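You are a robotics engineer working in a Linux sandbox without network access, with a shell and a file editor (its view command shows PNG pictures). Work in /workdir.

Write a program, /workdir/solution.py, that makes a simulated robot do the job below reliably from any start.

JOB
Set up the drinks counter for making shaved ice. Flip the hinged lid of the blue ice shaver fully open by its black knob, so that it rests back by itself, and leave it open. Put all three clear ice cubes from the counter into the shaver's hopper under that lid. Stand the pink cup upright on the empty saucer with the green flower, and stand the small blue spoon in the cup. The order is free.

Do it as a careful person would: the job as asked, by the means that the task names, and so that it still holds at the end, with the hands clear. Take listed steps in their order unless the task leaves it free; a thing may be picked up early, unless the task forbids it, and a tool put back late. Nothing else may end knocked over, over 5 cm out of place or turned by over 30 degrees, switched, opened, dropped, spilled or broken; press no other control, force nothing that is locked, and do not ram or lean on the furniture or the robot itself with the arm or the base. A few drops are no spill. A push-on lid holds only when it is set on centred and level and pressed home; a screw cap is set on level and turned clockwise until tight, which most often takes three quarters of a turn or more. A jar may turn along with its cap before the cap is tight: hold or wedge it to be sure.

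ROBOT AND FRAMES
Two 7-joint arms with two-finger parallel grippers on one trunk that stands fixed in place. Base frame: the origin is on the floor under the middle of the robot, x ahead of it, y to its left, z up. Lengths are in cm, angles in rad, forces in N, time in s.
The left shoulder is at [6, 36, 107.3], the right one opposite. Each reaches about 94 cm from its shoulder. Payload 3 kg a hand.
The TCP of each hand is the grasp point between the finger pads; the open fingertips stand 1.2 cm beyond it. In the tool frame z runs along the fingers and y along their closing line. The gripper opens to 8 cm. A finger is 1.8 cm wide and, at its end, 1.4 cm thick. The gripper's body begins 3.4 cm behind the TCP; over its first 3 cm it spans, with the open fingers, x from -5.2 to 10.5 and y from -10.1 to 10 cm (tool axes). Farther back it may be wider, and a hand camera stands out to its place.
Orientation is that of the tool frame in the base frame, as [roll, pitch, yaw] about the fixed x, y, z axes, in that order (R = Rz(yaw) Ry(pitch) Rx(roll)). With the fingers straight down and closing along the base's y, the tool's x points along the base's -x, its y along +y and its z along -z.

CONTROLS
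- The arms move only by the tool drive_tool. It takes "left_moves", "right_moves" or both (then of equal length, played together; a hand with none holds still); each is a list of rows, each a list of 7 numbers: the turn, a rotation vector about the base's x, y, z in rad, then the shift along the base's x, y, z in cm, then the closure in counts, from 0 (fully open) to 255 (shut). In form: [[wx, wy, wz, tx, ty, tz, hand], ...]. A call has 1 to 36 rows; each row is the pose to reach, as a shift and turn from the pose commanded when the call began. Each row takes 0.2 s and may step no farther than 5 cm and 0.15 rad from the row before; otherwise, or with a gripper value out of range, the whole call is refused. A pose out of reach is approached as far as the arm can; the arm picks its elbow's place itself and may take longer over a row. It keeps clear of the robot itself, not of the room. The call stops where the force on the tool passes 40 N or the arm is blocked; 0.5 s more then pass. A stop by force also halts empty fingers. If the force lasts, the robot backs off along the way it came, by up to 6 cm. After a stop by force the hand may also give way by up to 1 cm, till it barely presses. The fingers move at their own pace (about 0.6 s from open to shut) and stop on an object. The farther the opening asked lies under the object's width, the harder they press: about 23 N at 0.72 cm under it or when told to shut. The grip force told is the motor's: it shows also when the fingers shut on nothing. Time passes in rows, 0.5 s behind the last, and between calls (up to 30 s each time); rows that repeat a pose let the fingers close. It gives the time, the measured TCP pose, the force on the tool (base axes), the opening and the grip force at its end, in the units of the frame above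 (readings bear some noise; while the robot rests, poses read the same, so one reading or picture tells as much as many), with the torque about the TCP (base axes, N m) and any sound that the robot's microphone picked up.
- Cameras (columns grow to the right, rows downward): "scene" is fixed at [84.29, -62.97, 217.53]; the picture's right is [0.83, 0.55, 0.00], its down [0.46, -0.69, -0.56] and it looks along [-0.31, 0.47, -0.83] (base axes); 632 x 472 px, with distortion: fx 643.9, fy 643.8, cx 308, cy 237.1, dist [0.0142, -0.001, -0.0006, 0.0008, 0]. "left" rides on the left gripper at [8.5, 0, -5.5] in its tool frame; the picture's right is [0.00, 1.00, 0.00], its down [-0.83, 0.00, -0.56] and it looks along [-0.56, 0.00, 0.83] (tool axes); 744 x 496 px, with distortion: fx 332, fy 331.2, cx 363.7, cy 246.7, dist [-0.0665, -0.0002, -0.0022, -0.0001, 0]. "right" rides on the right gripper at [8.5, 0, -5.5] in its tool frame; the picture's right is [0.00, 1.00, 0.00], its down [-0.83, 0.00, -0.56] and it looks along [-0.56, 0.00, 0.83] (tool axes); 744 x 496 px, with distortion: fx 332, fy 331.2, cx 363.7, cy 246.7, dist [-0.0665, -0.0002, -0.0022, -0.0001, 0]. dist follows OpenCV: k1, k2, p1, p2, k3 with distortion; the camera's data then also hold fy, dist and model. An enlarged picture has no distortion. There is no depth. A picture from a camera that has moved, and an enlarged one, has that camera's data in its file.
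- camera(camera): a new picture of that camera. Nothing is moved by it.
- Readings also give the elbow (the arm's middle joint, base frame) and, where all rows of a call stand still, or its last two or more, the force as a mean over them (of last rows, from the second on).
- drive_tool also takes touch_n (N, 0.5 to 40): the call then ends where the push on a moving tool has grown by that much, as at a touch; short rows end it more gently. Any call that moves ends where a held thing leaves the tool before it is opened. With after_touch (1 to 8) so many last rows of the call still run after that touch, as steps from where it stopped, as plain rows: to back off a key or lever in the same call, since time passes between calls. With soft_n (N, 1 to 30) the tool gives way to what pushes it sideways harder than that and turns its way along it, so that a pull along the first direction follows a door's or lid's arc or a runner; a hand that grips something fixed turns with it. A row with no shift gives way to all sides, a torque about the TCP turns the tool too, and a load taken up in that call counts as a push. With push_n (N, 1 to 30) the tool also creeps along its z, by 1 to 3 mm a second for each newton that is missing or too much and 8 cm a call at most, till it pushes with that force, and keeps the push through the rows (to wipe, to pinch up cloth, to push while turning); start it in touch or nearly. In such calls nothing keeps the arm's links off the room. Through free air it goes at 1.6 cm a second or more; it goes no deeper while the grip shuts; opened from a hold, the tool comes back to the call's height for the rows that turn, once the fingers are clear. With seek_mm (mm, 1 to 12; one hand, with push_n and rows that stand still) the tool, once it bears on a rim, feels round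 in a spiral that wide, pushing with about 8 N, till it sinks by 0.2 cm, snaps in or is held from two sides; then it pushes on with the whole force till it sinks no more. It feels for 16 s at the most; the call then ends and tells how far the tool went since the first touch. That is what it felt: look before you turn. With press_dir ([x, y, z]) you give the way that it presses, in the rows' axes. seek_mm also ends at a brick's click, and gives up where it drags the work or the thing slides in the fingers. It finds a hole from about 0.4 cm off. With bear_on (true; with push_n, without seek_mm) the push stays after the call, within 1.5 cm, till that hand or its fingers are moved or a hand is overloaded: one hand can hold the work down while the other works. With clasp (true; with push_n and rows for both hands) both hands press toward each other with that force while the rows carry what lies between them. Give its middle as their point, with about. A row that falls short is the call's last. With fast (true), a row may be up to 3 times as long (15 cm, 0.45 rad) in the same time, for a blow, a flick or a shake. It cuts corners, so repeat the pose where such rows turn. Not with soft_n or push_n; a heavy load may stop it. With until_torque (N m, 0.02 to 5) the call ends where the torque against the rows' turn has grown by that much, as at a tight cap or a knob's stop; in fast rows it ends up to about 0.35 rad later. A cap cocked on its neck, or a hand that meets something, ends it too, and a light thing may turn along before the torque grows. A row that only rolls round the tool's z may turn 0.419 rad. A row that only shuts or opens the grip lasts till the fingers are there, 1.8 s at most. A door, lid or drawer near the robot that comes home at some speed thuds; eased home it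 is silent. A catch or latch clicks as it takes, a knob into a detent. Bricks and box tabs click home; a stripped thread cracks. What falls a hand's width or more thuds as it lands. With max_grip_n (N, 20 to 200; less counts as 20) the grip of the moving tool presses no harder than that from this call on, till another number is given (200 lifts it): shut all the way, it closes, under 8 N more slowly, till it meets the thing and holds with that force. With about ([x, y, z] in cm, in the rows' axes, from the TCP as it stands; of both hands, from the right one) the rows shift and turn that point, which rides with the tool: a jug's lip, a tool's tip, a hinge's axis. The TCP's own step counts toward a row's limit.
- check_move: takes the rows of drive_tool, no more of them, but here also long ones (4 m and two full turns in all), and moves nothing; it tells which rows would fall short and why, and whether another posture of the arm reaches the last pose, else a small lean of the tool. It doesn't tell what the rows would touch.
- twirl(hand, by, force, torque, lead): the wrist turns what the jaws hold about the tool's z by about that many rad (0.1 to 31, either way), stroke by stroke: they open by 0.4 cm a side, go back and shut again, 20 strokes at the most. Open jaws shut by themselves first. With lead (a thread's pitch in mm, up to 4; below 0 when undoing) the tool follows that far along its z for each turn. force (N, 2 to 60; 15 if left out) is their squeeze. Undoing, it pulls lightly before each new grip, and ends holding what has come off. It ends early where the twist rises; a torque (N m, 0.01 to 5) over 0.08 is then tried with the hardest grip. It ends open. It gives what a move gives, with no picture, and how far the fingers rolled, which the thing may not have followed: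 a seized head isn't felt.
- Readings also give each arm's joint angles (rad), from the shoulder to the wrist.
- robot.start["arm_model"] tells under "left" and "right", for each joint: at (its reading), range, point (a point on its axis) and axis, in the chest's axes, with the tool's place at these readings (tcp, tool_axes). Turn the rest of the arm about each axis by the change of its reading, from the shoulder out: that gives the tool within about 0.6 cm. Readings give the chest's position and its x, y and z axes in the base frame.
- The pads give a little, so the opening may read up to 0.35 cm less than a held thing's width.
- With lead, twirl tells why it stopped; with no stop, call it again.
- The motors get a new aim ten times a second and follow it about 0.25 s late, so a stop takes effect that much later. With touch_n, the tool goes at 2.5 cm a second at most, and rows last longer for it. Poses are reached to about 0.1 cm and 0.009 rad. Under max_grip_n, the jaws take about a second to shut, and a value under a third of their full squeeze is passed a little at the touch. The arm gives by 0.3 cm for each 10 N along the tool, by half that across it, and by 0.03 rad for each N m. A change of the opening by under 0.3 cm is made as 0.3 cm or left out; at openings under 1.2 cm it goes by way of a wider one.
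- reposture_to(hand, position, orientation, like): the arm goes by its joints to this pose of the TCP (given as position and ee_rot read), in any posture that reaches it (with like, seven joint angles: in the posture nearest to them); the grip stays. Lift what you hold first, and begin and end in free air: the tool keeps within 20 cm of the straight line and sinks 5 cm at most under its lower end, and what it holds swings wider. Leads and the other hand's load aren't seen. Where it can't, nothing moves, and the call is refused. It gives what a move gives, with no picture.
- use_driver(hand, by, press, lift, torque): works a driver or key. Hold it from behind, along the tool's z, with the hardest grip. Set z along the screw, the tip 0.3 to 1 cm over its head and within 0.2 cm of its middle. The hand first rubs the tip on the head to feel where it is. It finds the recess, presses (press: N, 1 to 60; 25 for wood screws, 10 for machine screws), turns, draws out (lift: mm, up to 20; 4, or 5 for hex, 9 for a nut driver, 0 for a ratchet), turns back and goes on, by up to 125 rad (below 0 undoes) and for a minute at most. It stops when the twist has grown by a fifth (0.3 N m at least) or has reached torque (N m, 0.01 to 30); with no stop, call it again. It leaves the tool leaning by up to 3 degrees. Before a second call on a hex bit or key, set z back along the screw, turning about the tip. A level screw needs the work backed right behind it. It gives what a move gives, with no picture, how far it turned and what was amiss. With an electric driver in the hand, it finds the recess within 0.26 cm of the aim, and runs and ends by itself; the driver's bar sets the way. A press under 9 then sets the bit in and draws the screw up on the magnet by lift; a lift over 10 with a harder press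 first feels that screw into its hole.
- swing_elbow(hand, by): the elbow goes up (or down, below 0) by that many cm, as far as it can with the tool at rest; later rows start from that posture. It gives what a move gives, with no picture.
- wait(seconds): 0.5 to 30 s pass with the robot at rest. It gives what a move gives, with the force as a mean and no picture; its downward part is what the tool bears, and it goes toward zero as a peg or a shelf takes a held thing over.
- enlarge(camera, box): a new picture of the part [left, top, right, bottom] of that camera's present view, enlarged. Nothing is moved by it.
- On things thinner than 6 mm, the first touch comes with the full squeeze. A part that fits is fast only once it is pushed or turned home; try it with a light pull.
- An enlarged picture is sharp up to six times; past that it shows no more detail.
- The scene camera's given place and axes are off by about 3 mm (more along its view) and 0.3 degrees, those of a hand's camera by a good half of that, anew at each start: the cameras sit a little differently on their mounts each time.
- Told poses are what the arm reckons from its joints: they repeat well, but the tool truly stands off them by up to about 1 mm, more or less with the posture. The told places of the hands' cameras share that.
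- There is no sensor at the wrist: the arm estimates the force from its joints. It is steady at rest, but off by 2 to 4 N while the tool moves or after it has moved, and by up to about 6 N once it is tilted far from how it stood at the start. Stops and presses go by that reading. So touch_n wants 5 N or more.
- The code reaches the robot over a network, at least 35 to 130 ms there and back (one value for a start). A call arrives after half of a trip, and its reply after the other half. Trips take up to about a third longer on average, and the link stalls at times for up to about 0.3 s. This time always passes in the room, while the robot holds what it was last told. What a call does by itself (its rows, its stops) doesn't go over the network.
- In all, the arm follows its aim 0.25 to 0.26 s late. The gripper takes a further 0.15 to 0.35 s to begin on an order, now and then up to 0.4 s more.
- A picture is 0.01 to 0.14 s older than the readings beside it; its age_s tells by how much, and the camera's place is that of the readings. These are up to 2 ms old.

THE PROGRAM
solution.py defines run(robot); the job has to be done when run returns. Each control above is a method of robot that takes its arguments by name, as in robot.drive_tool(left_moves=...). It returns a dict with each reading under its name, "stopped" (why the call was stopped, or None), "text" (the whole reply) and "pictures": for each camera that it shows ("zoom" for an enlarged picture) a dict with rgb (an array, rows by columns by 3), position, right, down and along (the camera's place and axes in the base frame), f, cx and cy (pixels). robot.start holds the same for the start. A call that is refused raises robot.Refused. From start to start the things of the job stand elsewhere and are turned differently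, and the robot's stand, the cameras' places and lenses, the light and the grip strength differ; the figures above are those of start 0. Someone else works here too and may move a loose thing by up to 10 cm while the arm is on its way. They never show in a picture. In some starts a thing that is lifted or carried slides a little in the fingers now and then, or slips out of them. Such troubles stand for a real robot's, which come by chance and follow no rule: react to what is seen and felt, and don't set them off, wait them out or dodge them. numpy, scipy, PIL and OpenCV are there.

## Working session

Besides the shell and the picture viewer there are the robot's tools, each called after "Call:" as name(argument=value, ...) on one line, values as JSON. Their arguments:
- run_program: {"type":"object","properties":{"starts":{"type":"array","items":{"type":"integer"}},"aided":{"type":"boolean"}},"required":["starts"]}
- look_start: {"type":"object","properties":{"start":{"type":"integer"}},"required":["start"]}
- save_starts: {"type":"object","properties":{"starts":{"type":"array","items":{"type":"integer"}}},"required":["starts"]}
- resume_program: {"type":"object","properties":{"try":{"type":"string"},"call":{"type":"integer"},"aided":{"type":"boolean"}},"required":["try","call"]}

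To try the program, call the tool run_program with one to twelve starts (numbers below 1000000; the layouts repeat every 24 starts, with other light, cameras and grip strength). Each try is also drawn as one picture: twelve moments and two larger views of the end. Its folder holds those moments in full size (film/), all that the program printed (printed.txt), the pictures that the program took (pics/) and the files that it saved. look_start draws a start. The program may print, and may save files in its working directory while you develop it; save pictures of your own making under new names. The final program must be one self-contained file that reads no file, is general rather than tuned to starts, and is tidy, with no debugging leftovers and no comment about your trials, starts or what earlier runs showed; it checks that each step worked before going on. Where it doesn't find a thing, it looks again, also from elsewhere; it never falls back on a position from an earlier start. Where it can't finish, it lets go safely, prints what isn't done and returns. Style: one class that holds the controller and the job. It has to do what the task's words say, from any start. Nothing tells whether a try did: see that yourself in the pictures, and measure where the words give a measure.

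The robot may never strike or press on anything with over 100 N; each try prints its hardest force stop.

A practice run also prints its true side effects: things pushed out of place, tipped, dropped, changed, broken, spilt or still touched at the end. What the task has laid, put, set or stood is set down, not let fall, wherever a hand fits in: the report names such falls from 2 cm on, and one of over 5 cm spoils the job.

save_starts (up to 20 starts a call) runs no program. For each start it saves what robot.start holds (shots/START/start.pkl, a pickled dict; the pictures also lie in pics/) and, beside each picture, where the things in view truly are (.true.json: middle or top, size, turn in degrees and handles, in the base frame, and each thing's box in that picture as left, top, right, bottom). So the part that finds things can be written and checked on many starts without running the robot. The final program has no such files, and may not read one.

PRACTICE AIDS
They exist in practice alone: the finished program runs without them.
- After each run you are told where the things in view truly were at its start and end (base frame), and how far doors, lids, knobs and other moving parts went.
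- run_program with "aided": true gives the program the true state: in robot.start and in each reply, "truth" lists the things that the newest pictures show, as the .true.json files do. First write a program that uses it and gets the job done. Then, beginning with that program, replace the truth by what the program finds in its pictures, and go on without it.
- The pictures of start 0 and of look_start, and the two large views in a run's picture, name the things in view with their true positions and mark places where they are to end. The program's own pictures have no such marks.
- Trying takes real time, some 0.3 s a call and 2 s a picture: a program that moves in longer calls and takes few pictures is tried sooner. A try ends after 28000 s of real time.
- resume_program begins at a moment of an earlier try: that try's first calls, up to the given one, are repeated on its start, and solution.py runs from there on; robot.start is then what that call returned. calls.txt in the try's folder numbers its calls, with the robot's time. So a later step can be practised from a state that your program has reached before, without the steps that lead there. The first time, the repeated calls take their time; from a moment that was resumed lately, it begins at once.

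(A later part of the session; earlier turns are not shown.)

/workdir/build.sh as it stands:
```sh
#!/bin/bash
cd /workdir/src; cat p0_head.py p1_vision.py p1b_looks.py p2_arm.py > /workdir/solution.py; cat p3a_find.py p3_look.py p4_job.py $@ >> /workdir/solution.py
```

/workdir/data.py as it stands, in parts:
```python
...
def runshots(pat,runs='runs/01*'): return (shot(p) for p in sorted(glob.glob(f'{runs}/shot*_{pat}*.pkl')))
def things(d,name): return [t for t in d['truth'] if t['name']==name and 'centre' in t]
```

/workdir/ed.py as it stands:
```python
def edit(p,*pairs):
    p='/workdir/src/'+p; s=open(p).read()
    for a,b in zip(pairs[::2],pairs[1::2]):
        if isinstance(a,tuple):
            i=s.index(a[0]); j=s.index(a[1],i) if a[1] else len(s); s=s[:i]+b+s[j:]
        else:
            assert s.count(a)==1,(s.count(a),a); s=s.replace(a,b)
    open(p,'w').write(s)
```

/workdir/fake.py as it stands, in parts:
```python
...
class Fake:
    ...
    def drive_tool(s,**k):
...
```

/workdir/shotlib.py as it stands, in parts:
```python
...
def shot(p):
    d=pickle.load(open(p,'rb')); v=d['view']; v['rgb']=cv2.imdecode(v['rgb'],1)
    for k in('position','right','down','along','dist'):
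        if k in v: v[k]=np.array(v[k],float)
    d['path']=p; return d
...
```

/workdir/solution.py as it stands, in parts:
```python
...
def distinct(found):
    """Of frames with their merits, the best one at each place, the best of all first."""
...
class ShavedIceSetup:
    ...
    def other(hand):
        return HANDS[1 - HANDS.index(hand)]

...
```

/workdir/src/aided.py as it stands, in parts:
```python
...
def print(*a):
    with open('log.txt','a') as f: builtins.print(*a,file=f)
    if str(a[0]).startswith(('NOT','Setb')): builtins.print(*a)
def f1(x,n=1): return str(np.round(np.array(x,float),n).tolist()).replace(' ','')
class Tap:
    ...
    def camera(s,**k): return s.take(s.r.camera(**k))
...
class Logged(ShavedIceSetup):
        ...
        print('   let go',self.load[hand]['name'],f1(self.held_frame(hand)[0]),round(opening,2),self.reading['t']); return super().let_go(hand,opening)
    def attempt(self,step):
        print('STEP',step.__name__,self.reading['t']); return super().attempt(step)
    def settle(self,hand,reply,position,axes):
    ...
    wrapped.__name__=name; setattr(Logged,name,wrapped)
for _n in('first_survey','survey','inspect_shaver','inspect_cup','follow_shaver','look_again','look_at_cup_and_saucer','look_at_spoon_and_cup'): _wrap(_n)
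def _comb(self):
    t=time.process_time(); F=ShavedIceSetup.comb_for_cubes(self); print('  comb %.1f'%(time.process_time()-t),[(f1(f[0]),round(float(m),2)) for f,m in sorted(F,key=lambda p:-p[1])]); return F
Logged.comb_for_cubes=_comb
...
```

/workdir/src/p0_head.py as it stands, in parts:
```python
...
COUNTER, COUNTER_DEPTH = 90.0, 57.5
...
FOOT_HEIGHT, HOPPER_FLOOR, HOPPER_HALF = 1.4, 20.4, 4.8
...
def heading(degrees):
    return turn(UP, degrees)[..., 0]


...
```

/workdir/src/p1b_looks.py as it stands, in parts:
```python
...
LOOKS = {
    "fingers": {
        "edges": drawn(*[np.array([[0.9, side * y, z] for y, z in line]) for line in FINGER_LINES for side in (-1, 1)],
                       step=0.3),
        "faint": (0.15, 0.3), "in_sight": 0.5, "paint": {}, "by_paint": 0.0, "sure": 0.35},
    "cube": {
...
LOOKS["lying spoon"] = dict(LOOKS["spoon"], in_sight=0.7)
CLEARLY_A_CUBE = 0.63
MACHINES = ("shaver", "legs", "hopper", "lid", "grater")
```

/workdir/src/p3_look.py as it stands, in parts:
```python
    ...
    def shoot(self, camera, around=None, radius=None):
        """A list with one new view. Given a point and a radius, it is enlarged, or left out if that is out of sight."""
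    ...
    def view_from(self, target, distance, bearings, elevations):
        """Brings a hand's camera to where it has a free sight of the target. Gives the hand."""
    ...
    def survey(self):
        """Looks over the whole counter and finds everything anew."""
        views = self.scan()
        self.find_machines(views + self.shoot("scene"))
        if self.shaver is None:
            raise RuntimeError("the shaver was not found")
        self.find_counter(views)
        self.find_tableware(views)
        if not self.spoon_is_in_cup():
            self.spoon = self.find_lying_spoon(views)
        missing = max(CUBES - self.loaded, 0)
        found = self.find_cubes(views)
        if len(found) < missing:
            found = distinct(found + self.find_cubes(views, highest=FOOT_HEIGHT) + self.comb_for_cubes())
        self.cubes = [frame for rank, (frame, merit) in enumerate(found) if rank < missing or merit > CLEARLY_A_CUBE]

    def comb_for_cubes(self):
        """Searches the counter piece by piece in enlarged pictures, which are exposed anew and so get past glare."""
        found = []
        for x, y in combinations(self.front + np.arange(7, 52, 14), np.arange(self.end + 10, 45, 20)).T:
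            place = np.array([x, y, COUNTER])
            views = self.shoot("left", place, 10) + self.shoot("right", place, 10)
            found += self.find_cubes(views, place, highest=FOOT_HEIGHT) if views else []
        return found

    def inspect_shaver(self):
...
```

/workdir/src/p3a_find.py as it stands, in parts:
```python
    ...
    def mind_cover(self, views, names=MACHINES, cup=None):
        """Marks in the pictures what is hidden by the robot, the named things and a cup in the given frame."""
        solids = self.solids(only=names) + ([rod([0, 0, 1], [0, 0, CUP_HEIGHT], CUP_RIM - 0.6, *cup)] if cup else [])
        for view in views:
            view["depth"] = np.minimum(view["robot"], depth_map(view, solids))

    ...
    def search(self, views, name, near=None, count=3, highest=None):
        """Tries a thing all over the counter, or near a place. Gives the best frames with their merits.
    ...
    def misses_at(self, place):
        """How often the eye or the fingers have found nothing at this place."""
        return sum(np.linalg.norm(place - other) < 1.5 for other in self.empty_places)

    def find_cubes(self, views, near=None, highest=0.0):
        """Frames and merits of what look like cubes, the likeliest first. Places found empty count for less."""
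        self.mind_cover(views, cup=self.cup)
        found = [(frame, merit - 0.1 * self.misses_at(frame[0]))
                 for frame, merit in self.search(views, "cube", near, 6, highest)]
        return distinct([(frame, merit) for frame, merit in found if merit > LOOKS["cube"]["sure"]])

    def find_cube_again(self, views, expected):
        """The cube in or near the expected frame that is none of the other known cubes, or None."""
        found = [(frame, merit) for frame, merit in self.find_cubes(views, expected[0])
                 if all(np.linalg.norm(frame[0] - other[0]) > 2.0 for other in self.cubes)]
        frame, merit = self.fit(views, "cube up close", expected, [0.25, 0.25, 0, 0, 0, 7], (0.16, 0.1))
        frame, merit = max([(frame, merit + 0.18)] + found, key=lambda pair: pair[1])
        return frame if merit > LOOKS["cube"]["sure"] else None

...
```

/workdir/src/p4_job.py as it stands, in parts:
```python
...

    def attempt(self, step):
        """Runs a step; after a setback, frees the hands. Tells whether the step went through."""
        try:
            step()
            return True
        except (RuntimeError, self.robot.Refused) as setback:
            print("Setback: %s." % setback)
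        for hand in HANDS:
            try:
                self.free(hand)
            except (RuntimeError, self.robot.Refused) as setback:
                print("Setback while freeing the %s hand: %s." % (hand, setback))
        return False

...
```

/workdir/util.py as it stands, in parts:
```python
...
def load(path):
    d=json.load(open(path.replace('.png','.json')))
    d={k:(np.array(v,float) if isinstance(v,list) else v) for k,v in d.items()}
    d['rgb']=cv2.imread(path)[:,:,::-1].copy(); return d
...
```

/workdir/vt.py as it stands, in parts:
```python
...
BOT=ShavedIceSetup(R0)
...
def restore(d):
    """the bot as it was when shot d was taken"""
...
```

```bash
cd /workdir && cat > t60.py <<'EOF'
# merits of true and false cubes in close views
from vt import *
import sys
part=int(sys.argv[1]); b=BOT; out=[]
runs=sorted(r for p in ('013','015','017','019','020','021','024','028') for r in glob.glob(f'runs/{p}_*'))
for run in runs[part::2]:
    for d in list(runshots('look_again',run))+list(runshots('inspect_cup',run))[:1]:
        if 'state' not in d or 'mount' not in d: continue
        v=restore(d)
        if b.front is None or b.end is None: continue
        U=[np.array(t['centre']) for t in things(d,'ice cube')]
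        place=v['position']+v['along']*(91.3-v['position'][2])/v['along'][2]
        b.mind_cover([v],cup=b.cup)
        for f,m in b.search([v],'cube',place,6,FOOT_HEIGHT):
            k=any(np.linalg.norm(u-f[0])<1.2 for u in U); near=any(np.linalg.norm(u-f[0])<3.5 for u in U)
            out.append(dict(path=d['path'],true=k,near=near,at=f[0],m=m,dist=np.linalg.norm(v['position']-f[0]),zoom='dist' not in v))
pickle.dump(out,open(f'o60_{part}.pkl','wb')); print(len(out))
EOF
export OMP_NUM_THREADS=1 OPENBLAS_NUM_THREADS=1; (python3 t60.py 0 > o0.txt 2>&1 & python3 t60.py 1 > o1.txt 2>&1; wait); cat o0.txt o1.txt; python3 - <<'EOF'
import pickle,numpy as np
np.set_printoptions(precision=2,suppress=True,linewidth=200)
O=[o for o in pickle.load(open('/workdir/o60_0.pkl','rb'))+pickle.load(open('/workdir/o60_1.pkl','rb')) if o['dist']<27]
T=sorted([o for o in O if o['true']],key=lambda o:o['m']); F=sorted([o for o in O if not o['near']],key=lambda o:-o['m'])
print(len(T),len(F),np.percentile([o['m'] for o in T],[1,5,10,25,50]),np.percentile([o['m'] for o in F],[50,75,90,95,99]))
for o in T[:12]+F[:14]: print(o['true'],o['path'][5:],o['at'],round(o['m'],2),round(o['dist']),o['zoom'])
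EOF
```

```text
1092
1128
216 1513 [0.35 0.6  0.66 0.76 0.8 ] [0.36 0.42 0.49 0.53 0.6 ]
True 013_start79/shot012_look_again_left.pkl [44.53 13.05 91.3 ] 0.22 13 False
True 020_start117/shot017_look_again_right.pkl [54.4   2.53 91.3 ] 0.24 21 False
True 017_start85/shot018_look_again_left.pkl [53.35 10.39 91.3 ] 0.35 16 False
True 028_start164/shot098_look_again_left.pkl [28.84 -6.66 91.3 ] 0.36 19 False
True 020_start115/shot015_look_again_right.pkl [56.16  2.57 91.3 ] 0.42 18 False
True 017_start94/shot018_look_again_right.pkl [51.9  11.85 91.3 ] 0.43 16 True
True 021_start127/shot012_look_again_left.pkl [45.6  12.27 91.3 ] 0.44 14 False
True 024_start154/shot018_look_again_right.pkl [57.87  8.32 91.3 ] 0.49 16 False
True 013_start80/shot017_look_again_right.pkl [53.99  6.3  91.3 ] 0.55 16 False
True 013_start81/shot015_look_again_right.pkl [60.35 13.79 91.3 ] 0.56 26 False
True 013_start80/shot014_look_again_right.pkl [54.06  6.31 91.3 ] 0.6 26 False
True 017_start95/shot020_look_again_right.pkl [30.66  7.19 91.3 ] 0.6 16 False
False 020_start110/shot018_look_again_right.pkl [50.91 16.5  91.3 ] 0.7 26 False
False 017_start89/shot012_look_again_left.pkl [72.58 -0.91 92.7 ] 0.69 22 False
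False 013_start72/shot018_look_again_left.pkl [59.38 21.28 91.3 ] 0.68 16 False
False 013_start75/shot019_look_again_left.pkl [48.79 13.65 91.3 ] 0.66 21 False
False 021_start126/shot024_inspect_cup_right.pkl [49.7  34.94 92.3 ] 0.64 27 False
False 013_start76/shot012_look_again_left.pkl [71.97  0.08 92.7 ] 0.63 16 False
False 024_start154/shot024_inspect_cup_right.pkl [36.14 17.11 92.3 ] 0.62 27 False
False 020_start110/shot056_look_again_right.pkl [31.36 -6.24 91.3 ] 0.62 14 False
False 017_start84/shot023_look_again_left.pkl [ 55.53 -21.53  91.3 ] 0.62 21 False
False 028_start165/shot017_look_again_right.pkl [52.86 17.85 92.3 ] 0.62 24 False
False 020_start110/shot068_look_again_right.pkl [31.42 -6.19 91.3 ] 0.61 14 False
False 021_start121/shot026_inspect_cup_left.pkl [40.19 32.25 92.3 ] 0.61 27 False
False 017_start84/shot027_look_again_left.pkl [ 51.21 -21.43  91.3 ] 0.61 27 False
False 020_start109/shot015_look_again_left.pkl [58.54 17.71 91.3 ] 0.61 13 False
```

```bash
cd /workdir && grep -H -E "comb|Setback" runs/015_*/log.txt | cut -c1-330; grep -l comb runs/*/log.txt; grep -h "look_again" runs/015_*/log.txt | cut -c1-200; ls runs/027_start164/pics | grep -E "^(2[0-4][0-9])_(left|right).png" | tr '\n' ' '
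```

```text
runs/015_start67/log.txt:  comb 6.9 [('[42.1,7.7,91.3]', 0.79), ('[56.8,1.5,91.3]', 0.76), ('[56.8,1.5,91.3]', 0.72), ('[56.8,1.5,91.3]', 0.71), ('[56.8,1.4,91.3]', 0.7), ('[42.1,8.0,91.3]', 0.68), ('[42.1,8.0,91.3]', 0.67), ('[47.5,-8.1,91.3]', 0.62), ('[38.6,-25.3,91.3]', 0.55)]
runs/015_start73/log.txt:  comb 7.0 [('[39.5,15.4,91.3]', 0.89), ('[84.6,13.8,91.3]', 0.75), ('[84.6,13.8,91.3]', 0.72), ('[39.6,15.9,91.3]', 0.66), ('[39.8,15.9,91.3]', 0.62), ('[60.1,17.5,91.3]', 0.6), ('[60.1,17.5,91.3]', 0.6), ('[60.1,17.5,91.3]', 0.58), ('[60.1,17.5,91.3]', 0.57)]
runs/015_start80/log.txt:  comb 8.0 [('[40.8,16.3,91.3]', 0.67), ('[40.7,16.4,91.3]', 0.67), ('[40.8,16.3,91.3]', 0.66), ('[40.8,16.3,91.3]', 0.6), ('[78.9,23.7,91.3]', 0.6), ('[53.9,6.3,91.3]', 0.6), ('[53.9,6.2,91.3]', 0.58)]
runs/015_start83/log.txt:  comb 7.1 [('[50.2,-10.7,91.3]', 0.83), ('[50.1,-10.5,91.3]', 0.76), ('[50.1,-10.5,91.3]', 0.76), ('[54.8,6.9,91.3]', 0.76), ('[45.8,-1.8,91.3]', 0.71), ('[50.1,-10.6,91.3]', 0.7), ('[45.8,-1.8,91.3]', 0.69), ('[54.8,6.7,91.3]', 0.66), ('[54.7,6.6,91.3]', 0.66), ('[45.8,-1.8,91.3]', 0.64)]
runs/015_start83/log.txt:  comb 6.7 [('[50.2,-10.7,91.3]', 0.82), ('[50.1,-10.5,91.3]', 0.77), ('[54.8,6.9,91.3]', 0.77), ('[50.1,-10.5,91.3]', 0.76), ('[45.8,-1.8,91.3]', 0.71), ('[45.8,-1.8,91.3]', 0.7), ('[50.2,-10.6,91.3]', 0.7), ('[54.8,6.7,91.3]', 0.66), ('[54.8,6.7,91.3]', 0.66), ('[45.8,-1.9,91.3]', 0.64)]
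runs/015_start67/log.txt
runs/015_start73/log.txt
runs/015_start80/log.txt
runs/015_start83/log.txt
runs/028_start164/log.txt
204_left.png 216_left.png 225_right.png 233_left.png 242_right.png 244_right.png 247_left.png 249_left.png 
```

```bash
cd /workdir && python3 - <<'EOF'
from ed import edit
edit('p3_look.py',
'''        found = self.find_cubes(views)
        if len(found) < missing:
            found = distinct(found + self.find_cubes(views, highest=FOOT_HEIGHT) + self.comb_for_cubes())
        self.cubes = [frame for rank, (frame, merit) in enumerate(found) if rank < missing or merit > CLEARLY_A_CUBE]
''',
'''        hints = self.find_cubes(views, least=MAYBE_A_CUBE)
        self.cubes = [frame for rank, (frame, merit) in enumerate(hints)
                      if merit > (LOOKS["cube"]["sure"] if rank < missing else CLEARLY_A_CUBE)]
        if len(self.cubes) < missing:
            hints += self.find_cubes(views, highest=FOOT_HEIGHT, least=MAYBE_A_CUBE) + self.comb_for_cubes()
            self.follow_up(distinct([hint for hint in hints if self.is_new_cube(hint[0])]), missing)
''',
'''            found += self.find_cubes(views, place, highest=FOOT_HEIGHT) if views else []
        return found
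''',
'''            found += self.find_cubes(views, place, FOOT_HEIGHT, MAYBE_A_CUBE) if views else []
        return found

    def follow_up(self, hints, wanted):
        """Looks closely at what might be cubes until enough are known. Failing that, the likeliest hints count."""
        for frame, _ in hints[:7]:
            if len(self.cubes) < wanted:
                self.attempt(self.inspect_for_cube, frame[0])
        likely = [frame for frame, merit in hints if merit > LOOKS["cube"]["sure"] and self.is_new_cube(frame)]
        self.cubes = (self.cubes + likely)[:wanted]

    def inspect_for_cube(self, place):
        """Looks at a place from close by, and takes note of the cube if there clearly is one."""
        hand = self.view_from(place, 22, self.random.permutation([0, -40, 40, -80, 80]), [60, 45, 75, 35])
        for view in self.shoot(hand) + self.shoot(hand, place, 5):
            self.cubes += [frame for frame, _ in self.find_cubes([view], place, FOOT_HEIGHT, CLEARLY_A_CUBE)
                           if np.linalg.norm(frame[0] - place) < 2 and self.is_new_cube(frame)]
''')
edit('p3a_find.py',
'''    def find_cubes(self, views, near=None, highest=0.0):
''','''    def is_new_cube(self, frame):
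        return all(np.linalg.norm(frame[0] - other[0]) > 2.0 for other in self.cubes)

    def find_cubes(self, views, near=None, highest=0.0, least=LOOKS["cube"]["sure"]):
''',
'''        return distinct([(frame, merit) for frame, merit in found if merit > LOOKS["cube"]["sure"]])
''','''        return distinct([(frame, merit) for frame, merit in found if merit > least])
''',
'''        found = [(frame, merit) for frame, merit in self.find_cubes(views, expected[0])
                 if all(np.linalg.norm(frame[0] - other[0]) > 2.0 for other in self.cubes)]
''','''        found = [(frame, merit) for frame, merit in self.find_cubes(views, expected[0]) if self.is_new_cube(frame)]
''')
edit('p1b_looks.py','CLEARLY_A_CUBE = 0.63\n','MAYBE_A_CUBE, CLEARLY_A_CUBE = 0.44, 0.63\n')
edit('p4_job.py',
'''    def attempt(self, step):''','''    def attempt(self, step, *details):''',
'''            step()
''','''            step(*details)
''')
s=open('src/aided.py').read()
s=s.replace('''    def attempt(self,step):
        print('STEP',step.__name__,self.reading['t']); return super().attempt(step)''','''    def attempt(self,step,*a):
        print('STEP',step.__name__,self.reading['t'],*[f1(x) for x in a]); return super().attempt(step,*a)''')
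s=s.replace("for _n in('first_survey',","for _n in('inspect_for_cube','first_survey',")
s=s.replace("for f,m in sorted(F,key=lambda p:-p[1])]","for f,m in distinct(F)[:9]]")
open('src/aided.py','w').write(s)
EOF
./build.sh && python3 lint.py; awk 'length>120' solution.py; ./build.sh aided.py
```

```text
unused ['__init__']
no doc ['__init__', 'run', 'passable', 'edge']
[(28811, 551)]
```

Call:
run_program(starts=[164,83,80,73], aided=true)

```text
start 164: the program ran to its end; ended at 330 s after 222 calls; force stops 0; side effects: none; picture: runs/029_start164/film.png
truly, at the start (base frame, cm): ice shaver lid middle [54.8, -13.0, 116.5], turned to -0.0 degrees (shut 0.0, open 110.0); ice cube middle [48.9, -0.9, 91.3], turned -78.0 degrees; ice cube middle [29.0, -6.7, 91.3], turned 168.0 degrees; ice cube middle [38.9, -7.9, 91.3], turned -47.0 degrees; sundae cup middle [40.3, -30.1, 93.3], turned 127.0 degrees; talavera saucer middle [43.5, 25.0, 91.0], turned 112.0 degrees; enamel spoon middle [35.3, -14.9, 90.2], turned 17.0 degrees; sundae cup top [40.3, -30.1, 90.4], turned 127.0 degrees; ice shaver crank middle [55.0, -23.5, 114.4], turned to 0.0 degrees (shut 0.0, open 360.0); street window right first slat middle [92.3, -41.8, 144.6], turned to 0.0 degrees (shut 0.0, open 88.0); rotary grater crank middle [65.9, 25.0, 110.9], turned to 0.0 degrees (shut 0.0, open 360.0)
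truly, at the end (base frame, cm): ice shaver lid middle [62.8, -13.0, 121.9], turned to 110.0 degrees (shut 0.0, open 110.0); ice cube middle [57.8, -14.6, 111.8], turned 54.0 degrees; ice shaver hopper top [55.0, -13.0, 110.4], turned -90.0 degrees; ice cube middle [52.0, -13.2, 111.7], turned 161.0 degrees; ice cube middle [53.0, -13.7, 114.3], turned -2.0 degrees; sundae cup middle [43.3, 25.0, 94.3], turned 74.0 degrees; talavera saucer middle [43.5, 25.0, 91.0], turned 112.0 degrees; enamel spoon middle [40.9, 25.1, 95.9], turned 1.0 degrees; sundae cup top [43.3, 25.0, 91.4], turned 74.0 degrees; ice shaver crank middle [55.0, -23.5, 114.4], turned to 0.0 degrees (shut 0.0, open 360.0)
truly, parts that move: ice shaver lid turns from 0 (shut) to 110 (open) degrees: -0 at the start, -0 to 110 on the way, 110 at the end; ice shaver crank turns from 0 (shut) to 360 (open) degrees: 0 at the start, 0 to 0 on the way, 0 at the end; street window right first slat turns from 0 (shut) to 88 (open) degrees: 0 at the start, 0 to 0 on the way, 0 at the end; rotary grater crank turns from 0 (shut) to 360 (open) degrees: 0 at the start, 0 to 0 on the way, 0 at the end; street window left first slat turns from 0 (shut) to 88 (open) degrees: 0 at the start, 0 to 0 on the way, 0 at the end; fourth drinks drawer slides from 0 (shut) to 340 (open) mm: 0 at the start, 0 to 0 on the way, 0 at the end; third drinks drawer slides from 0 (shut) to 340 (open) mm: 0 at the start, 0 to 0 on the way, 0 at the end; street window left second slat turns from 0 (shut) to 88 (open) degrees: 0 at the start, 0 to 0 on the way, 0 at the end
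Setback: no clear motion was found.

start 83: the program ran to its end; ended at 284 s after 188 calls; force stops 0; side effects: none; picture: runs/029_start83/film.png
truly, at the start (base frame, cm): ice shaver lid middle [64.8, -13.0, 116.5], turned to -0.0 degrees (shut 0.0, open 110.0); ice cube middle [45.9, -1.8, 91.3], turned -141.0 degrees; ice cube middle [50.2, -10.5, 91.3], turned 34.0 degrees; ice cube middle [54.9, 6.8, 91.3], turned 110.0 degrees; sundae cup middle [46.5, -26.8, 93.3], turned 155.0 degrees; talavera saucer middle [47.9, 21.4, 91.0], turned -6.0 degrees; enamel spoon middle [42.3, -15.9, 90.2], turned 6.0 degrees; sundae cup top [46.5, -26.8, 90.4], turned 155.0 degrees; ice shaver crank middle [65.0, -23.5, 114.4], turned to 0.0 degrees (shut 0.0, open 360.0)
truly, at the end (base frame, cm): ice shaver lid middle [72.8, -13.0, 121.9], turned to 110.0 degrees (shut 0.0, open 110.0); ice cube middle [67.0, -10.7, 111.8], turned -36.0 degrees; ice shaver hopper top [65.0, -13.0, 110.4], turned -90.0 degrees; ice cube middle [62.6, -13.0, 111.7], turned -21.0 degrees; ice cube middle [66.7, -15.2, 111.7], turned 131.0 degrees; sundae cup middle [47.8, 21.3, 94.3], turned 163.0 degrees; talavera saucer middle [47.9, 21.4, 91.0], turned -6.0 degrees; enamel spoon middle [46.6, 19.2, 95.9], turned 60.0 degrees; sundae cup top [47.8, 21.3, 91.4], turned 163.0 degrees
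truly, parts that move: ice shaver lid turns from 0 (shut) to 110 (open) degrees: -0 at the start, -0 to 110 on the way, 110 at the end; ice shaver crank turns from 0 (shut) to 360 (open) degrees: 0 at the start, 0 to 0 on the way, 0 at the end; rotary grater crank turns from 0 (shut) to 360 (open) degrees: 0 at the start, 0 to 0 on the way, 0 at the end; fourth drinks drawer slides from 0 (shut) to 340 (open) mm: 0 at the start, 0 to 0 on the way, 0 at the end; street window right first slat turns from 0 (shut) to 88 (open) degrees: 0 at the start, 0 to 0 on the way, 0 at the end; street window right second slat turns from 0 (shut) to 88 (open) degrees: 0 at the start, 0 to 0 on the way, 0 at the end; third drinks drawer slides from 0 (shut) to 340 (open) mm: 0 at the start, 0 to 0 on the way, 0 at the end

start 80: the program ran to its end; ended at 393 s after 217 calls; force stops 0; side effects: none; picture: runs/029_start80/film.png
truly, at the start (base frame, cm): ice shaver lid middle [68.4, -3.0, 116.5], turned to -0.0 degrees (shut 0.0, open 110.0); ice cube middle [53.9, 6.4, 91.3], turned 178.0 degrees; ice shaver hopper top [68.6, -3.0, 110.4], turned -90.0 degrees; ice cube middle [40.8, 16.5, 91.3], turned -68.0 degrees; ice cube middle [78.8, 23.8, 91.3], turned 36.0 degrees; sundae cup middle [52.1, -18.4, 93.3], turned -85.0 degrees; talavera saucer middle [47.4, 33.0, 91.0], turned -120.0 degrees; enamel spoon middle [65.3, -20.0, 90.2], turned -130.0 degrees; sundae cup top [52.1, -18.4, 90.4], turned -85.0 degrees
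truly, at the end (base frame, cm): ice shaver lid middle [76.4, -3.0, 121.9], turned to 110.0 degrees (shut 0.0, open 110.0); ice cube middle [67.4, -2.9, 111.7], turned 177.0 degrees; ice shaver hopper top [68.6, -3.0, 110.4], turned -90.0 degrees; ice cube middle [71.2, -3.7, 111.7], turned -93.0 degrees; ice cube middle [69.6, -3.5, 114.3], turned -26.0 degrees; sundae cup middle [47.1, 33.2, 94.3], turned -83.0 degrees; talavera saucer middle [47.4, 33.0, 91.0], turned -120.0 degrees; enamel spoon middle [44.8, 32.3, 95.9], turned 17.0 degrees; sundae cup top [47.1, 33.2, 91.4], turned -83.0 degrees
truly, parts that move: ice shaver lid turns from 0 (shut) to 110 (open) degrees: -0 at the start, -0 to 110 on the way, 110 at the end; ice shaver crank turns from 0 (shut) to 360 (open) degrees: -0 at the start, -0 to -0 on the way, -0 at the end; street window right first slat turns from 0 (shut) to 88 (open) degrees: 0 at the start, 0 to 0 on the way, 0 at the end; rotary grater crank turns from 0 (shut) to 360 (open) degrees: 0 at the start, 0 to 0 on the way, 0 at the end; street window left first slat turns from 0 (shut) to 88 (open) degrees: 0 at the start, 0 to 0 on the way, 0 at the end; street window left lever turns from -44 (shut) to 44 (open) degrees: -44 at the start, -44 to -44 on the way, -44 at the end; street window right second slat turns from 0 (shut) to 88 (open) degrees: 0 at the start, 0 to 0 on the way, 0 at the end; fourth drinks drawer slides from 0 (shut) to 340 (open) mm: 0 at the start, 0 to 0 on the way, 0 at the end
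Setback: the spoon slipped out of the fingers.
Setback: the spoon slipped out of the fingers.

start 73: the program ran to its end; ended at 320 s after 186 calls; force stops 0; side effects: none; picture: runs/029_start73/film.png
truly, at the start (base frame, cm): ice shaver lid middle [74.5, -3.0, 116.5], turned to -0.0 degrees (shut 0.0, open 110.0); ice cube middle [60.2, 17.4, 91.3], turned 169.0 degrees; ice shaver hopper top [74.7, -3.0, 110.4], turned -90.0 degrees; ice cube middle [39.8, 15.8, 91.3], turned 167.0 degrees; ice cube middle [85.1, 14.1, 91.3], turned -109.0 degrees; sundae cup middle [40.7, -17.5, 93.3], turned 25.0 degrees; talavera saucer middle [44.8, 27.9, 91.0], turned 176.0 degrees; enamel spoon middle [44.7, 3.4, 90.2], turned -50.0 degrees; sundae cup top [40.7, -17.5, 90.4], turned 25.0 degrees; ice shaver crank middle [74.7, -13.5, 114.4], turned to -0.0 degrees (shut 0.0, open 360.0)
truly, at the end (base frame, cm): ice shaver lid middle [82.5, -3.0, 121.9], turned to 110.0 degrees (shut 0.0, open 110.0); ice cube middle [72.1, -3.3, 111.8], turned 156.0 degrees; ice shaver hopper top [74.7, -3.0, 110.4], turned -90.0 degrees; ice cube middle [76.1, -3.4, 111.7], turned 90.0 degrees; ice cube middle [75.9, -3.8, 114.3], turned -116.0 degrees; sundae cup middle [45.2, 28.4, 94.3], turned 28.0 degrees; talavera saucer middle [44.8, 27.9, 91.0], turned 176.0 degrees; enamel spoon middle [46.3, 30.5, 95.9], turned -120.0 degrees; sundae cup top [45.2, 28.4, 91.4], turned 28.0 degrees
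truly, parts that move: ice shaver lid turns from 0 (shut) to 110 (open) degrees: -0 at the start, -0 to 110 on the way, 110 at the end; ice shaver crank turns from 0 (shut) to 360 (open) degrees: -0 at the start, -0 to -0 on the way, 0 at the end; rotary grater crank turns from 0 (shut) to 360 (open) degrees: -0 at the start, -0 to -0 on the way, -0 at the end; street window right first slat turns from 0 (shut) to 88 (open) degrees: 0 at the start, 0 to 0 on the way, 0 at the end; street window left first slat turns from 0 (shut) to 88 (open) degrees: 0 at the start, 0 to 0 on the way, 0 at the end; street window right second slat turns from 0 (shut) to 88 (open) degrees: 0 at the start, 0 to 0 on the way, 0 at the end; fourth drinks drawer slides from 0 (shut) to 340 (open) mm: 0 at the start, 0 to 0 on the way, 0 at the end; street window left second slat turns from 0 (shut) to 88 (open) degrees: 0 at the start, 0 to 0 on the way, 0 at the end
Setback: the fingers did not close on the spoon.
```

```bash
cd /workdir && cp sol_v24.py solution.py; for s in 164 83 80 73; do echo "== $s"; grep -E "comb|inspect_for|Setback|  survey|choose|look_again.*cubes" runs/029_start$s/log.txt | sed 's/| shaver.*| cubes/| cubes/' | cut -c1-300; done
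```

```text
== 164
  comb 8.8 [('[49.0,-0.7,91.3]', 0.81), ('[39.1,-7.9,91.3]', 0.66), ('[45.3,-33.5,91.3]', 0.66), ('[44.2,22.3,92.3]', 0.53), ('[29.3,-6.8,91.3]', 0.53), ('[43.2,7.2,91.3]', 0.46)]
STEP inspect_for_cube 19.5 [49.0,-0.7,91.3]
  inspect_for_cube t=44 cpu=0.7 | cubes [0.2,-0.1,0.0] [0.1,-0.1,0.0] m[0.81,0.74,0.67,0.66,0.66,0.66,0.66]
STEP inspect_for_cube 43.5 [45.3,-33.5,91.3]
  inspect_for_cube t=53 cpu=0.7 | cubes [0.2,-0.1,0.0] [0.1,-0.1,0.0] m[0.49,0.48,0.47,0.44,0.43,0.37,0.35]
STEP inspect_for_cube 52.8 [63.2,-5.3,92.7]
  inspect_for_cube t=62 cpu=0.7 | cubes [0.2,-0.1,0.0] [0.1,-0.1,0.0] m[0.66,0.5,0.48,0.44,0.41,0.39,0.35]
STEP inspect_for_cube 62.4 [44.2,22.3,92.3]
  inspect_for_cube t=72 cpu=0.8 | cubes [0.2,-0.1,0.0] [0.1,-0.1,0.0] [-6.3,23.4,1.0] m[0.63,0.61,0.55,0.51,0.51,0.49,0.49]
  survey t=72 cpu=22.2 front 26.5 end -23.0
  look_again t=106 cpu=0.3 | cubes [0.0,0.0,0.0] [0.1,-0.1,0.0] [-6.3,23.4,1.0] m[0.84,0.81,0.75,0.59,0.52,0.36,0.33]
  look_again t=110 cpu=0.3 | cubes [0.1,-0.0,0.0] [0.1,-0.1,0.0] [-6.3,23.4,1.0] m[0.74,0.62,0.46,0.43,0.41,0.35,0.34]
  look_again t=140 cpu=0.3 | cubes [0.0,-0.0,0.0] [-6.3,23.4,1.0] m[0.65,0.44,0.4,0.38,0.33,0.31,0.3]
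Setback: no clear motion was found.
  survey t=179 cpu=8.3 | cubes [0.2,-0.0,0.0] m[0.68,0.51,0.49,0.43,0.43,0.4] front 26.5 end -22.5
  look_again t=193 cpu=0.3 | cubes [0.1,-0.0,0.0] m[0.68,0.54,0.54,0.47,0.37,0.37,0.36]
  survey t=310 cpu=7.5 | cubes m[0.51,0.45,0.42,0.4,0.38,0.36] front 26.5 end -22.5
== 83
  comb 7.9 [('[50.2,-10.6,91.3]', 0.82), ('[54.8,6.8,91.3]', 0.8), ('[45.8,-1.8,91.3]', 0.74), ('[48.6,19.0,92.3]', 0.5), ('[55.1,-7.1,92.7]', 0.5), ('[42.2,24.0,92.3]', 0.48), ('[44.8,19.9,92.3]', 0.48)]
STEP inspect_for_cube 20.5 [45.8,-1.8,91.3]
  inspect_for_cube t=44 cpu=0.7 | cubes [-0.1,-0.1,0.0] [0.1,0.0,0.0] [-0.1,0.2,0.0] m[0.84,0.82,0.8,0.79,0.79,0.74,0.74]
  survey t=44 cpu=18.8 front 36.5 end -22.5
  look_again t=79 cpu=0.3 | cubes [-0.1,-0.1,0.0] [0.1,0.0,0.0] [-0.1,0.2,0.0] m[0.71,0.55,0.52,0.36,0.36,0.34,0.27]
  look_again t=109 cpu=0.3 | cubes [-0.2,-0.1,0.0] [-0.1,0.2,0.0] m[0.77,0.68,0.5,0.43,0.37,0.36,0.27]
  look_again t=142 cpu=0.3 | cubes [-0.1,-0.0,0.0] m[0.64,0.59,0.5,0.44,0.33,0.32,0.27]
  survey t=264 cpu=7.7 | cubes m[0.5,0.45,0.42,0.42,0.42,0.41] front 36.5 end -22.5
== 80
  survey t=21 cpu=9.0 | cubes [-0.0,0.0,0.0] [-0.1,0.0,0.0] [-0.0,0.0,0.0] m[0.85,0.75,0.71,0.44,0.44,0.37] front 26.5 end -23.0
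  look_again t=74 cpu=0.3 | cubes [0.1,-0.0,0.0] [-0.0,0.0,0.0] [-0.1,0.0,0.0] m[0.6,0.55,0.54,0.46,0.39,0.31,0.25]
  look_again t=105 cpu=0.3 | cubes [0.1,-0.0,0.0] [-0.0,0.0,0.0] m[0.57,0.52,0.48,0.47,0.44,0.44,0.39]
  look_again t=141 cpu=0.3 | cubes [0.1,0.2,0.0] m[0.94,0.91,0.49,0.41,0.33,0.28,0.26]
Setback: the spoon slipped out of the fingers.
  survey t=233 cpu=8.5 | cubes m[0.44,0.41,0.38,0.36,0.34,0.33] front 26.5 end -22.5
Setback: the spoon slipped out of the fingers.
  survey t=305 cpu=8.6 | cubes m[0.42,0.41,0.41,0.38,0.37,0.3] front 26.5 end -23.0
  survey t=372 cpu=7.3 | cubes m[0.54,0.45,0.45,0.37,0.37,0.36] front 26.5 end -22.5
== 73
  survey t=20 cpu=9.1 | cubes [0.0,0.1,0.0] [0.1,0.1,0.0] [0.0,0.1,0.0] m[0.92,0.84,0.82,0.46,0.43,0.37] front 31.5 end -22.5
  look_again t=76 cpu=0.3 | cubes [0.0,-0.0,0.0] [0.0,0.1,0.0] [0.0,0.1,0.0] m[0.87,0.78,0.41,0.32,0.27,0.27,0.23]
  look_again t=103 cpu=0.3 | cubes [-0.1,-0.0,0.0] [0.0,0.1,0.0] m[0.85,0.73,0.43,0.4,0.4,0.27,0.27]
  look_again t=135 cpu=0.3 | cubes [-0.2,0.1,0.0] m[0.89,0.87,0.51,0.4,0.4,0.34,0.34]
Setback: the fingers did not close on the spoon.
  survey t=229 cpu=7.9 | cubes m[0.48,0.38,0.34,0.34,0.31,0.29] front 31.5 end -22.5
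  survey t=299 cpu=8.1 | cubes m[0.47,0.43,0.4,0.37,0.36,0.33] front 31.5 end -22.5
```

```bash
cd /workdir && python3 - <<'EOF'
from ed import edit
edit('p3a_find.py',
'''        """Frames and merits of what look like cubes, the likeliest first. Places found empty count for less."""
        self.mind_cover(views, cup=self.cup)
        found = [(frame, merit - 0.1 * self.misses_at(frame[0]))
''','''        """Frames and merits of what look like cubes, the likeliest first.

        Places that were found empty count for less, and so do the patterned saucer and the shaver's foot.
        """
        self.mind_cover(views, cup=self.cup)
        found = [(frame, merit - 0.1 * self.misses_at(frame[0]) - 0.06 * (frame[0][2] > COUNTER + 2))
''')
EOF
echo slips by thing; grep -h "slipped" runs/01[1-9]_*/printed.txt runs/02*/printed.txt | sort | uniq -c; echo; for r in runs/017_* runs/02[0149]_* runs/028_*; do if grep -q slipped $r/log.txt; then echo "== $r"; grep -E "width (spoon|cup|cube)|slipped|settle|let go spoon" $r/log.txt | grep -B4 -A0 "slipped" | cut -c1-230; fi; done; echo; grep -h "width spoon" runs/017_*/log.txt runs/02*/log.txt | awk '{print $3}' | sort -n | tr '\n' ' '
```

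```text
slips by thing
      7 Setback: the spoon slipped out of the fingers.

== runs/029_start80
   settle 192.7 left touch [47.0,37.5,95.6] [47.1,37.5,96.1] [0.2,-0.6,1.4] 0.46 []
   settle 213.2 right touch [67.3,-17.8,91.0] [67.3,-17.7,91.6] [-0.6,-1.7,-0.8] 2.76 []
   settle 217.1 right stopped in row 4 (right hand): the held thing left the tool; the commanded pose is now the [67.3,-17.8,95.5] [67.3,-17.8,95.5] [-0.5,-1.0,0.6] 0.0 []
   width spoon 0.0 217.1
Setback: the spoon slipped out of the fingers.
--
   let go spoon [41.5,1.4,90.3] 2.76 268.0
   settle 284.5 right touch [37.8,4.7,90.9] [37.8,4.7,91.5] [0.0,-0.7,1.4] 2.76 []
   settle 288.1 right stopped in row 4 (right hand): the held thing left the tool; the commanded pose is now the [37.8,4.7,95.4] [37.8,4.7,95.3] [-3.3,-1.6,0.9] 0.0 []
   width spoon 0.0 288.1
Setback: the spoon slipped out of the fingers.
== runs/028_start164
   settle 238.1 left touch [30.3,-16.5,91.0] [30.2,-16.5,91.5] [-0.5,0.6,2.6] 2.77 []
   width spoon 1.04 241.4
   settle 242.2 left stopped (left hand): the held thing left the tool; the commanded pose is now the measured  [35.3,18.4,110.4] [30.3,-16.5,95.4] [0.3,1.9,0.4] 0.0 []
   width spoon 0.0 242.2
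Setback: the spoon slipped out of the fingers.

0.0 0.0 0.0 0.74 0.76 0.78 0.8 0.8 0.8 0.81 0.82 0.82 0.82 0.82 0.82 0.83 0.83 0.83 0.83 0.83 0.84 0.85 0.87 0.88 0.88 0.88 0.88 0.88 0.89 0.89 0.89 0.89 0.89 0.89 0.89 0.9 0.9 0.9 0.9 0.9 0.9 0.9 0.9 0.9 0.9 0.9 0.9 0.9 0.9 0.9 0.91 0.92 0.92 0.92 0.92 0.92 0.92 0.92 0.93 0.94 0.95 1.04 
```

```bash
cd /workdir && awk '$2>205 && $2<219' runs/029_start80/calls.txt; awk '$2>278 && $2<290' runs/029_start80/calls.txt; awk '$2>232 && $2<244' runs/028_start164/calls.txt; sed -n '/STEP stand_spoon/,$p' runs/029_start80/log.txt | sed 's/| shaver.*| spoon/| spoon/' | cut -c1-220
cat > t61.py <<'EOF'
from vt import *
for p in sorted(glob.glob('runs/029_start80/shot*look_again*.pkl')+glob.glob('runs/028_start164/shot09*look_again*.pkl')):
    d=shot(p); h=d['camera']; T=things(d,'enamel spoon')
    if d['widths'][h]<3 and d['state']['cup'] is not None and T and d['t']>200:
        R=d['poses'][h][1]; x=heading(T[0]['yaw'])
        print(p[5:],d['t'],T[0]['centre'],T[0]['yaw'],'lean',np.degrees(np.arcsin(R[:,2]@x)).round(1),'closing line off',np.degrees(np.arcsin(R[:,1]@x)).round(1),'roll',np.degrees(np.arcsin(R[2,1])).round(2))
EOF
python3 t61.py
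```

```text
115 205.9 s reposture_to
116 206.0 s camera
117 207.4 s drive_tool
118 210.8 s drive_tool
119 213.2 s drive_tool
120 214.0 s drive_tool
121 215.5 s drive_tool
122 217.1 s drive_tool
123 218.3 s drive_tool
153 278.8 s drive_tool
154 282.2 s drive_tool
155 284.5 s drive_tool
156 285.3 s drive_tool
157 286.6 s drive_tool
158 288.1 s drive_tool
159 289.3 s drive_tool
178 232.6 s reposture_to
179 235.9 s drive_tool
180 238.1 s drive_tool
181 238.8 s drive_tool
182 240.0 s drive_tool
183 241.4 s drive_tool
184 242.2 s reposture_to
185 243.3 s drive_tool
STEP stand_spoon 197.0
  look_again t=206 cpu=0.3 | spoon e[0.2,0.0,0.0] m[0.72,0.72]
   settle 213.2 right touch [67.3,-17.8,91.0] [67.3,-17.7,91.6] [-0.6,-1.7,-0.8] 2.76 []
   settle 217.1 right stopped in row 4 (right hand): the held thing left the tool; the commanded pose is now the [67.3,-17.8,95.5] [67.3,-17.8,95.5] [-0.5,-1.0,0.6] 0.0 []
   width spoon 0.0 217.1
Setback: the spoon slipped out of the fingers.
STEP survey 218.3
  survey t=233 cpu=8.5 | spoon e[0.1,0.0,0.0] m[0.75,0.66] | cubes m[0.44,0.41,0.38,0.36,0.34,0.33] front 26.5 end -22.5
STEP stand_spoon 232.9
  look_again t=248 cpu=0.3 | spoon e[0.1,0.0,0.0] m[0.74,0.74]
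   settle 255.4 right touch [68.0,-17.1,91.0] [68.0,-17.1,91.6] [-1.0,-1.0,0.8] 2.81 []
   width spoon 0.76 258.9
   settle 268.0 right touch [39.3,3.3,90.9] [39.4,3.4,91.6] [1.5,0.9,1.0] 0.76 []
   let go spoon [41.5,1.4,90.3] 2.76 268.0
STEP stand_spoon 270.7
  look_again t=276 cpu=0.3 | spoon e[-0.0,0.0,0.0] m[0.82,0.82]
   settle 284.5 right touch [37.8,4.7,90.9] [37.8,4.7,91.5] [0.0,-0.7,1.4] 2.76 []
   settle 288.1 right stopped in row 4 (right hand): the held thing left the tool; the commanded pose is now the [37.8,4.7,95.4] [37.8,4.7,95.3] [-3.3,-1.6,0.9] 0.0 []
   width spoon 0.0 288.1
Setback: the spoon slipped out of the fingers.
STEP survey 289.3
  survey t=305 cpu=8.6 | spoon e[-0.0,0.1,0.0] m[0.74,0.51] | cubes m[0.42,0.41,0.41,0.38,0.37,0.3] front 26.5 end -23.0
STEP stand_spoon 304.9
  look_again t=318 cpu=0.2 | spoon e[-0.1,0.1,0.0] m[0.82,0.82]
   settle 326.6 left touch [38.4,4.1,90.9] [38.4,4.1,91.4] [-0.4,0.3,0.9] 2.97 []
   width spoon 0.83 330.9
  look_at_spoon_and_cup t=334 cpu=0.6 | cup e[0.0,-0.1,0.0] m[0.66,0.65] | spoon e[-0.1,-0.0,0.0] m[0.68,0.67]
   let go spoon [44.3,32.3,96.6] 2.6 339.3
  inspect_cup t=351 cpu=0.6 | cup e[0.0,-0.1,0.0] m[0.77,0.77] | saucer e[0.1,-0.0,0.0] m[0.7,0.7] | spoon e[0.1,-0.0,0.4] m[0.79]
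STEP final_look 350.9
  inspect_shaver t=356 cpu=0.5 | shaver e[0.1,-0.1,0.0] m[0.48] lid 110.0/110.0
  survey t=372 cpu=7.3 | shaver e[0.0,-0.0,0.0] m[0.48,0.48] | grater e[-0.1,-0.0,0.0] m[0.31,0.11] | cup e[-0.1,-0.1,0.0] m[0.73,0.73] | saucer e[-0.1,-0.0,0.0] m[0.76,0.76] | cubes m[0.54,0.45,0.45,0.37,0.37,0.36] fron
  inspect_cup t=387 cpu=0.8 | cup e[0.0,-0.1,0.0] m[0.76,0.76] | saucer e[0.2,-0.0,0.0] m[0.7,0.7] | spoon e[0.3,-0.0,-0.0] m[0.77]
STEP clear_hands 386.9
Done: the lid is fully open.
Done: all ice cubes are in the hopper.
Done: the cup stands on the saucer.
Done: the spoon stands in the cup.
028_start164/shot092_look_again_left.pkl 230.3 [35.3, -14.9, 90.2] 17.0 lean 25.2 closing line off 0.3 roll -0.08
028_start164/shot098_look_again_left.pkl 278.7 [34.6, -15.2, 90.2] 18.0 lean 25.1 closing line off 0.7 roll 0.03
029_start80/shot027_look_again_right.pkl 205.9 [65.3, -20.0, 90.2] -130.0 lean -29.9 closing line off 0.4 roll -0.02
029_start80/shot033_look_again_right.pkl 248.2 [66.0, -19.3, 90.2] -131.0 lean -29.9 closing line off 0.8 roll 0.02
029_start80/shot034_look_again_right.pkl 275.7 [41.6, 1.3, 90.2] -41.0 lean 12.1 closing line off -0.5 roll -0.03
029_start80/shot040_look_again_left.pkl 318.2 [41.3, 1.6, 90.2] -40.0 lean 11.9 closing line off -0.6 roll -0.03
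```

```bash
cd /workdir && cat > exp_pinch.py <<'EOF'
import numpy as np
DZ=OFFSET
def run(robot):
    h='right'
    def show(tag,r): print(tag,round(r['t'],1),r[h+'_position'],r[h+'_contact_force'],r[h+'_grip_width'],r[h+'_grip_force'],r['stopped'] and r['stopped'][:60]); return r
    def go(tag,rows,**k): return show(tag,robot.drive_tool(**{h+'_moves':rows},**k))
    show('start',robot.start)
    op=round(255*(1-2.8/8))
    go('offset',[[0,0,0,0,0,DZ,op]])
    go('close',[[0,0,0,0,0,0,255]])
    go('lift',[[0,0,0,0,0,z,255] for z in (1,2,3,4)])
    show('wait',robot.wait(seconds=1))
    go('lift more',[[0,0,0,-z,0,z,255] for z in (2,4,6,8,10)])
    robot.camera(camera='right')
EOF
sed 's/OFFSET/0.06/' exp_pinch.py > solution.py
```

```text
(no output)
```

Call:
resume_program(try="029_start80", call=119, aided=true)

```text
start 80: the program ran to its end; ended at 221 s after 6 calls; force stops 0; side effects: none; picture: runs/030_start80/film.png
truly, at the start (base frame, cm): ice shaver lid middle [68.4, -3.0, 116.5], turned to -0.0 degrees (shut 0.0, open 110.0); ice cube middle [53.9, 6.4, 91.3], turned 178.0 degrees; ice shaver hopper top [68.6, -3.0, 110.4], turned -90.0 degrees; ice cube middle [40.8, 16.5, 91.3], turned -68.0 degrees; ice cube middle [78.8, 23.8, 91.3], turned 36.0 degrees; sundae cup middle [52.1, -18.4, 93.3], turned -85.0 degrees; talavera saucer middle [47.4, 33.0, 91.0], turned -120.0 degrees; enamel spoon middle [65.3, -20.0, 90.2], turned -130.0 degrees; sundae cup top [52.1, -18.4, 90.4], turned -85.0 degrees
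truly, at the end (base frame, cm): ice shaver lid middle [76.4, -3.0, 121.9], turned to 110.0 degrees (shut 0.0, open 110.0); ice cube middle [67.4, -2.9, 111.7], turned 177.0 degrees; ice shaver hopper top [68.6, -3.0, 110.4], turned -90.0 degrees; ice cube middle [71.2, -3.7, 111.7], turned -93.0 degrees; ice cube middle [69.6, -3.5, 114.3], turned -26.0 degrees; sundae cup middle [47.1, 33.2, 94.3], turned -83.0 degrees; talavera saucer middle [47.4, 33.0, 91.0], turned -120.0 degrees; enamel spoon middle [65.9, -19.3, 90.2], turned -131.0 degrees; sundae cup top [47.1, 33.2, 91.4], turned -83.0 degrees; ice shaver crank middle [68.6, -13.5, 114.4], turned to -0.0 degrees (shut 0.0, open 360.0); ice shaver middle [68.6, -3.0, 103.0], turned -90.0 degrees; fourth drinks drawer middle [44.0, 2.5, 73.6], slid to 0.0 (shut 0.0, open 34.0)
truly, parts that move: ice shaver lid turns from 0 (shut) to 110 (open) degrees: -0 at the start, -0 to 110 on the way, 110 at the end; ice shaver crank turns from 0 (shut) to 360 (open) degrees: -0 at the start, -0 to -0 on the way, -0 at the end; street window right first slat turns from 0 (shut) to 88 (open) degrees: 0 at the start, 0 to 0 on the way, 0 at the end; rotary grater crank turns from 0 (shut) to 360 (open) degrees: 0 at the start, 0 to 0 on the way, 0 at the end; street window left first slat turns from 0 (shut) to 88 (open) degrees: 0 at the start, 0 to 0 on the way, 0 at the end; street window left lever turns from -44 (shut) to 44 (open) degrees: -44 at the start, -44 to -44 on the way, -44 at the end; street window right second slat turns from 0 (shut) to 88 (open) degrees: 0 at the start, 0 to 0 on the way, 0 at the end; fourth drinks drawer slides from 0 (shut) to 340 (open) mm: 0 at the start, 0 to 0 on the way, 0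 at the end
start 213.2 [67.3, -17.81, 91.58] [-1.3, 1.3, 0.2] 2.76 0.0 stopped in row 9 (right hand): the force on the tool changed
offset 214.1 [67.3, -17.8, 91.58] [-1.4, 1.3, 0.3] 2.76 0.1 None
close 215.6 [67.3, -17.8, 91.58] [-1.5, 1.2, 0.1] 0.76 34.7 None
lift 217.1 [67.29, -17.85, 95.63] [-0.7, -1.2, 1.0] 0.0 27.2 stopped in row 4 (right hand): the held thing left the tool;
wait 218.8 [67.29, -17.85, 95.61] [-0.8, -1.2, 0.9] 0.0 27.3 None
lift more 220.4 [57.29, -17.84, 105.53] [-0.7, -0.3, 0.0] 0.0 27.4 None
```

```bash
cd /workdir && sed 's/OFFSET/-0.08/' exp_pinch.py > solution.py
```

```text
(no output)
```

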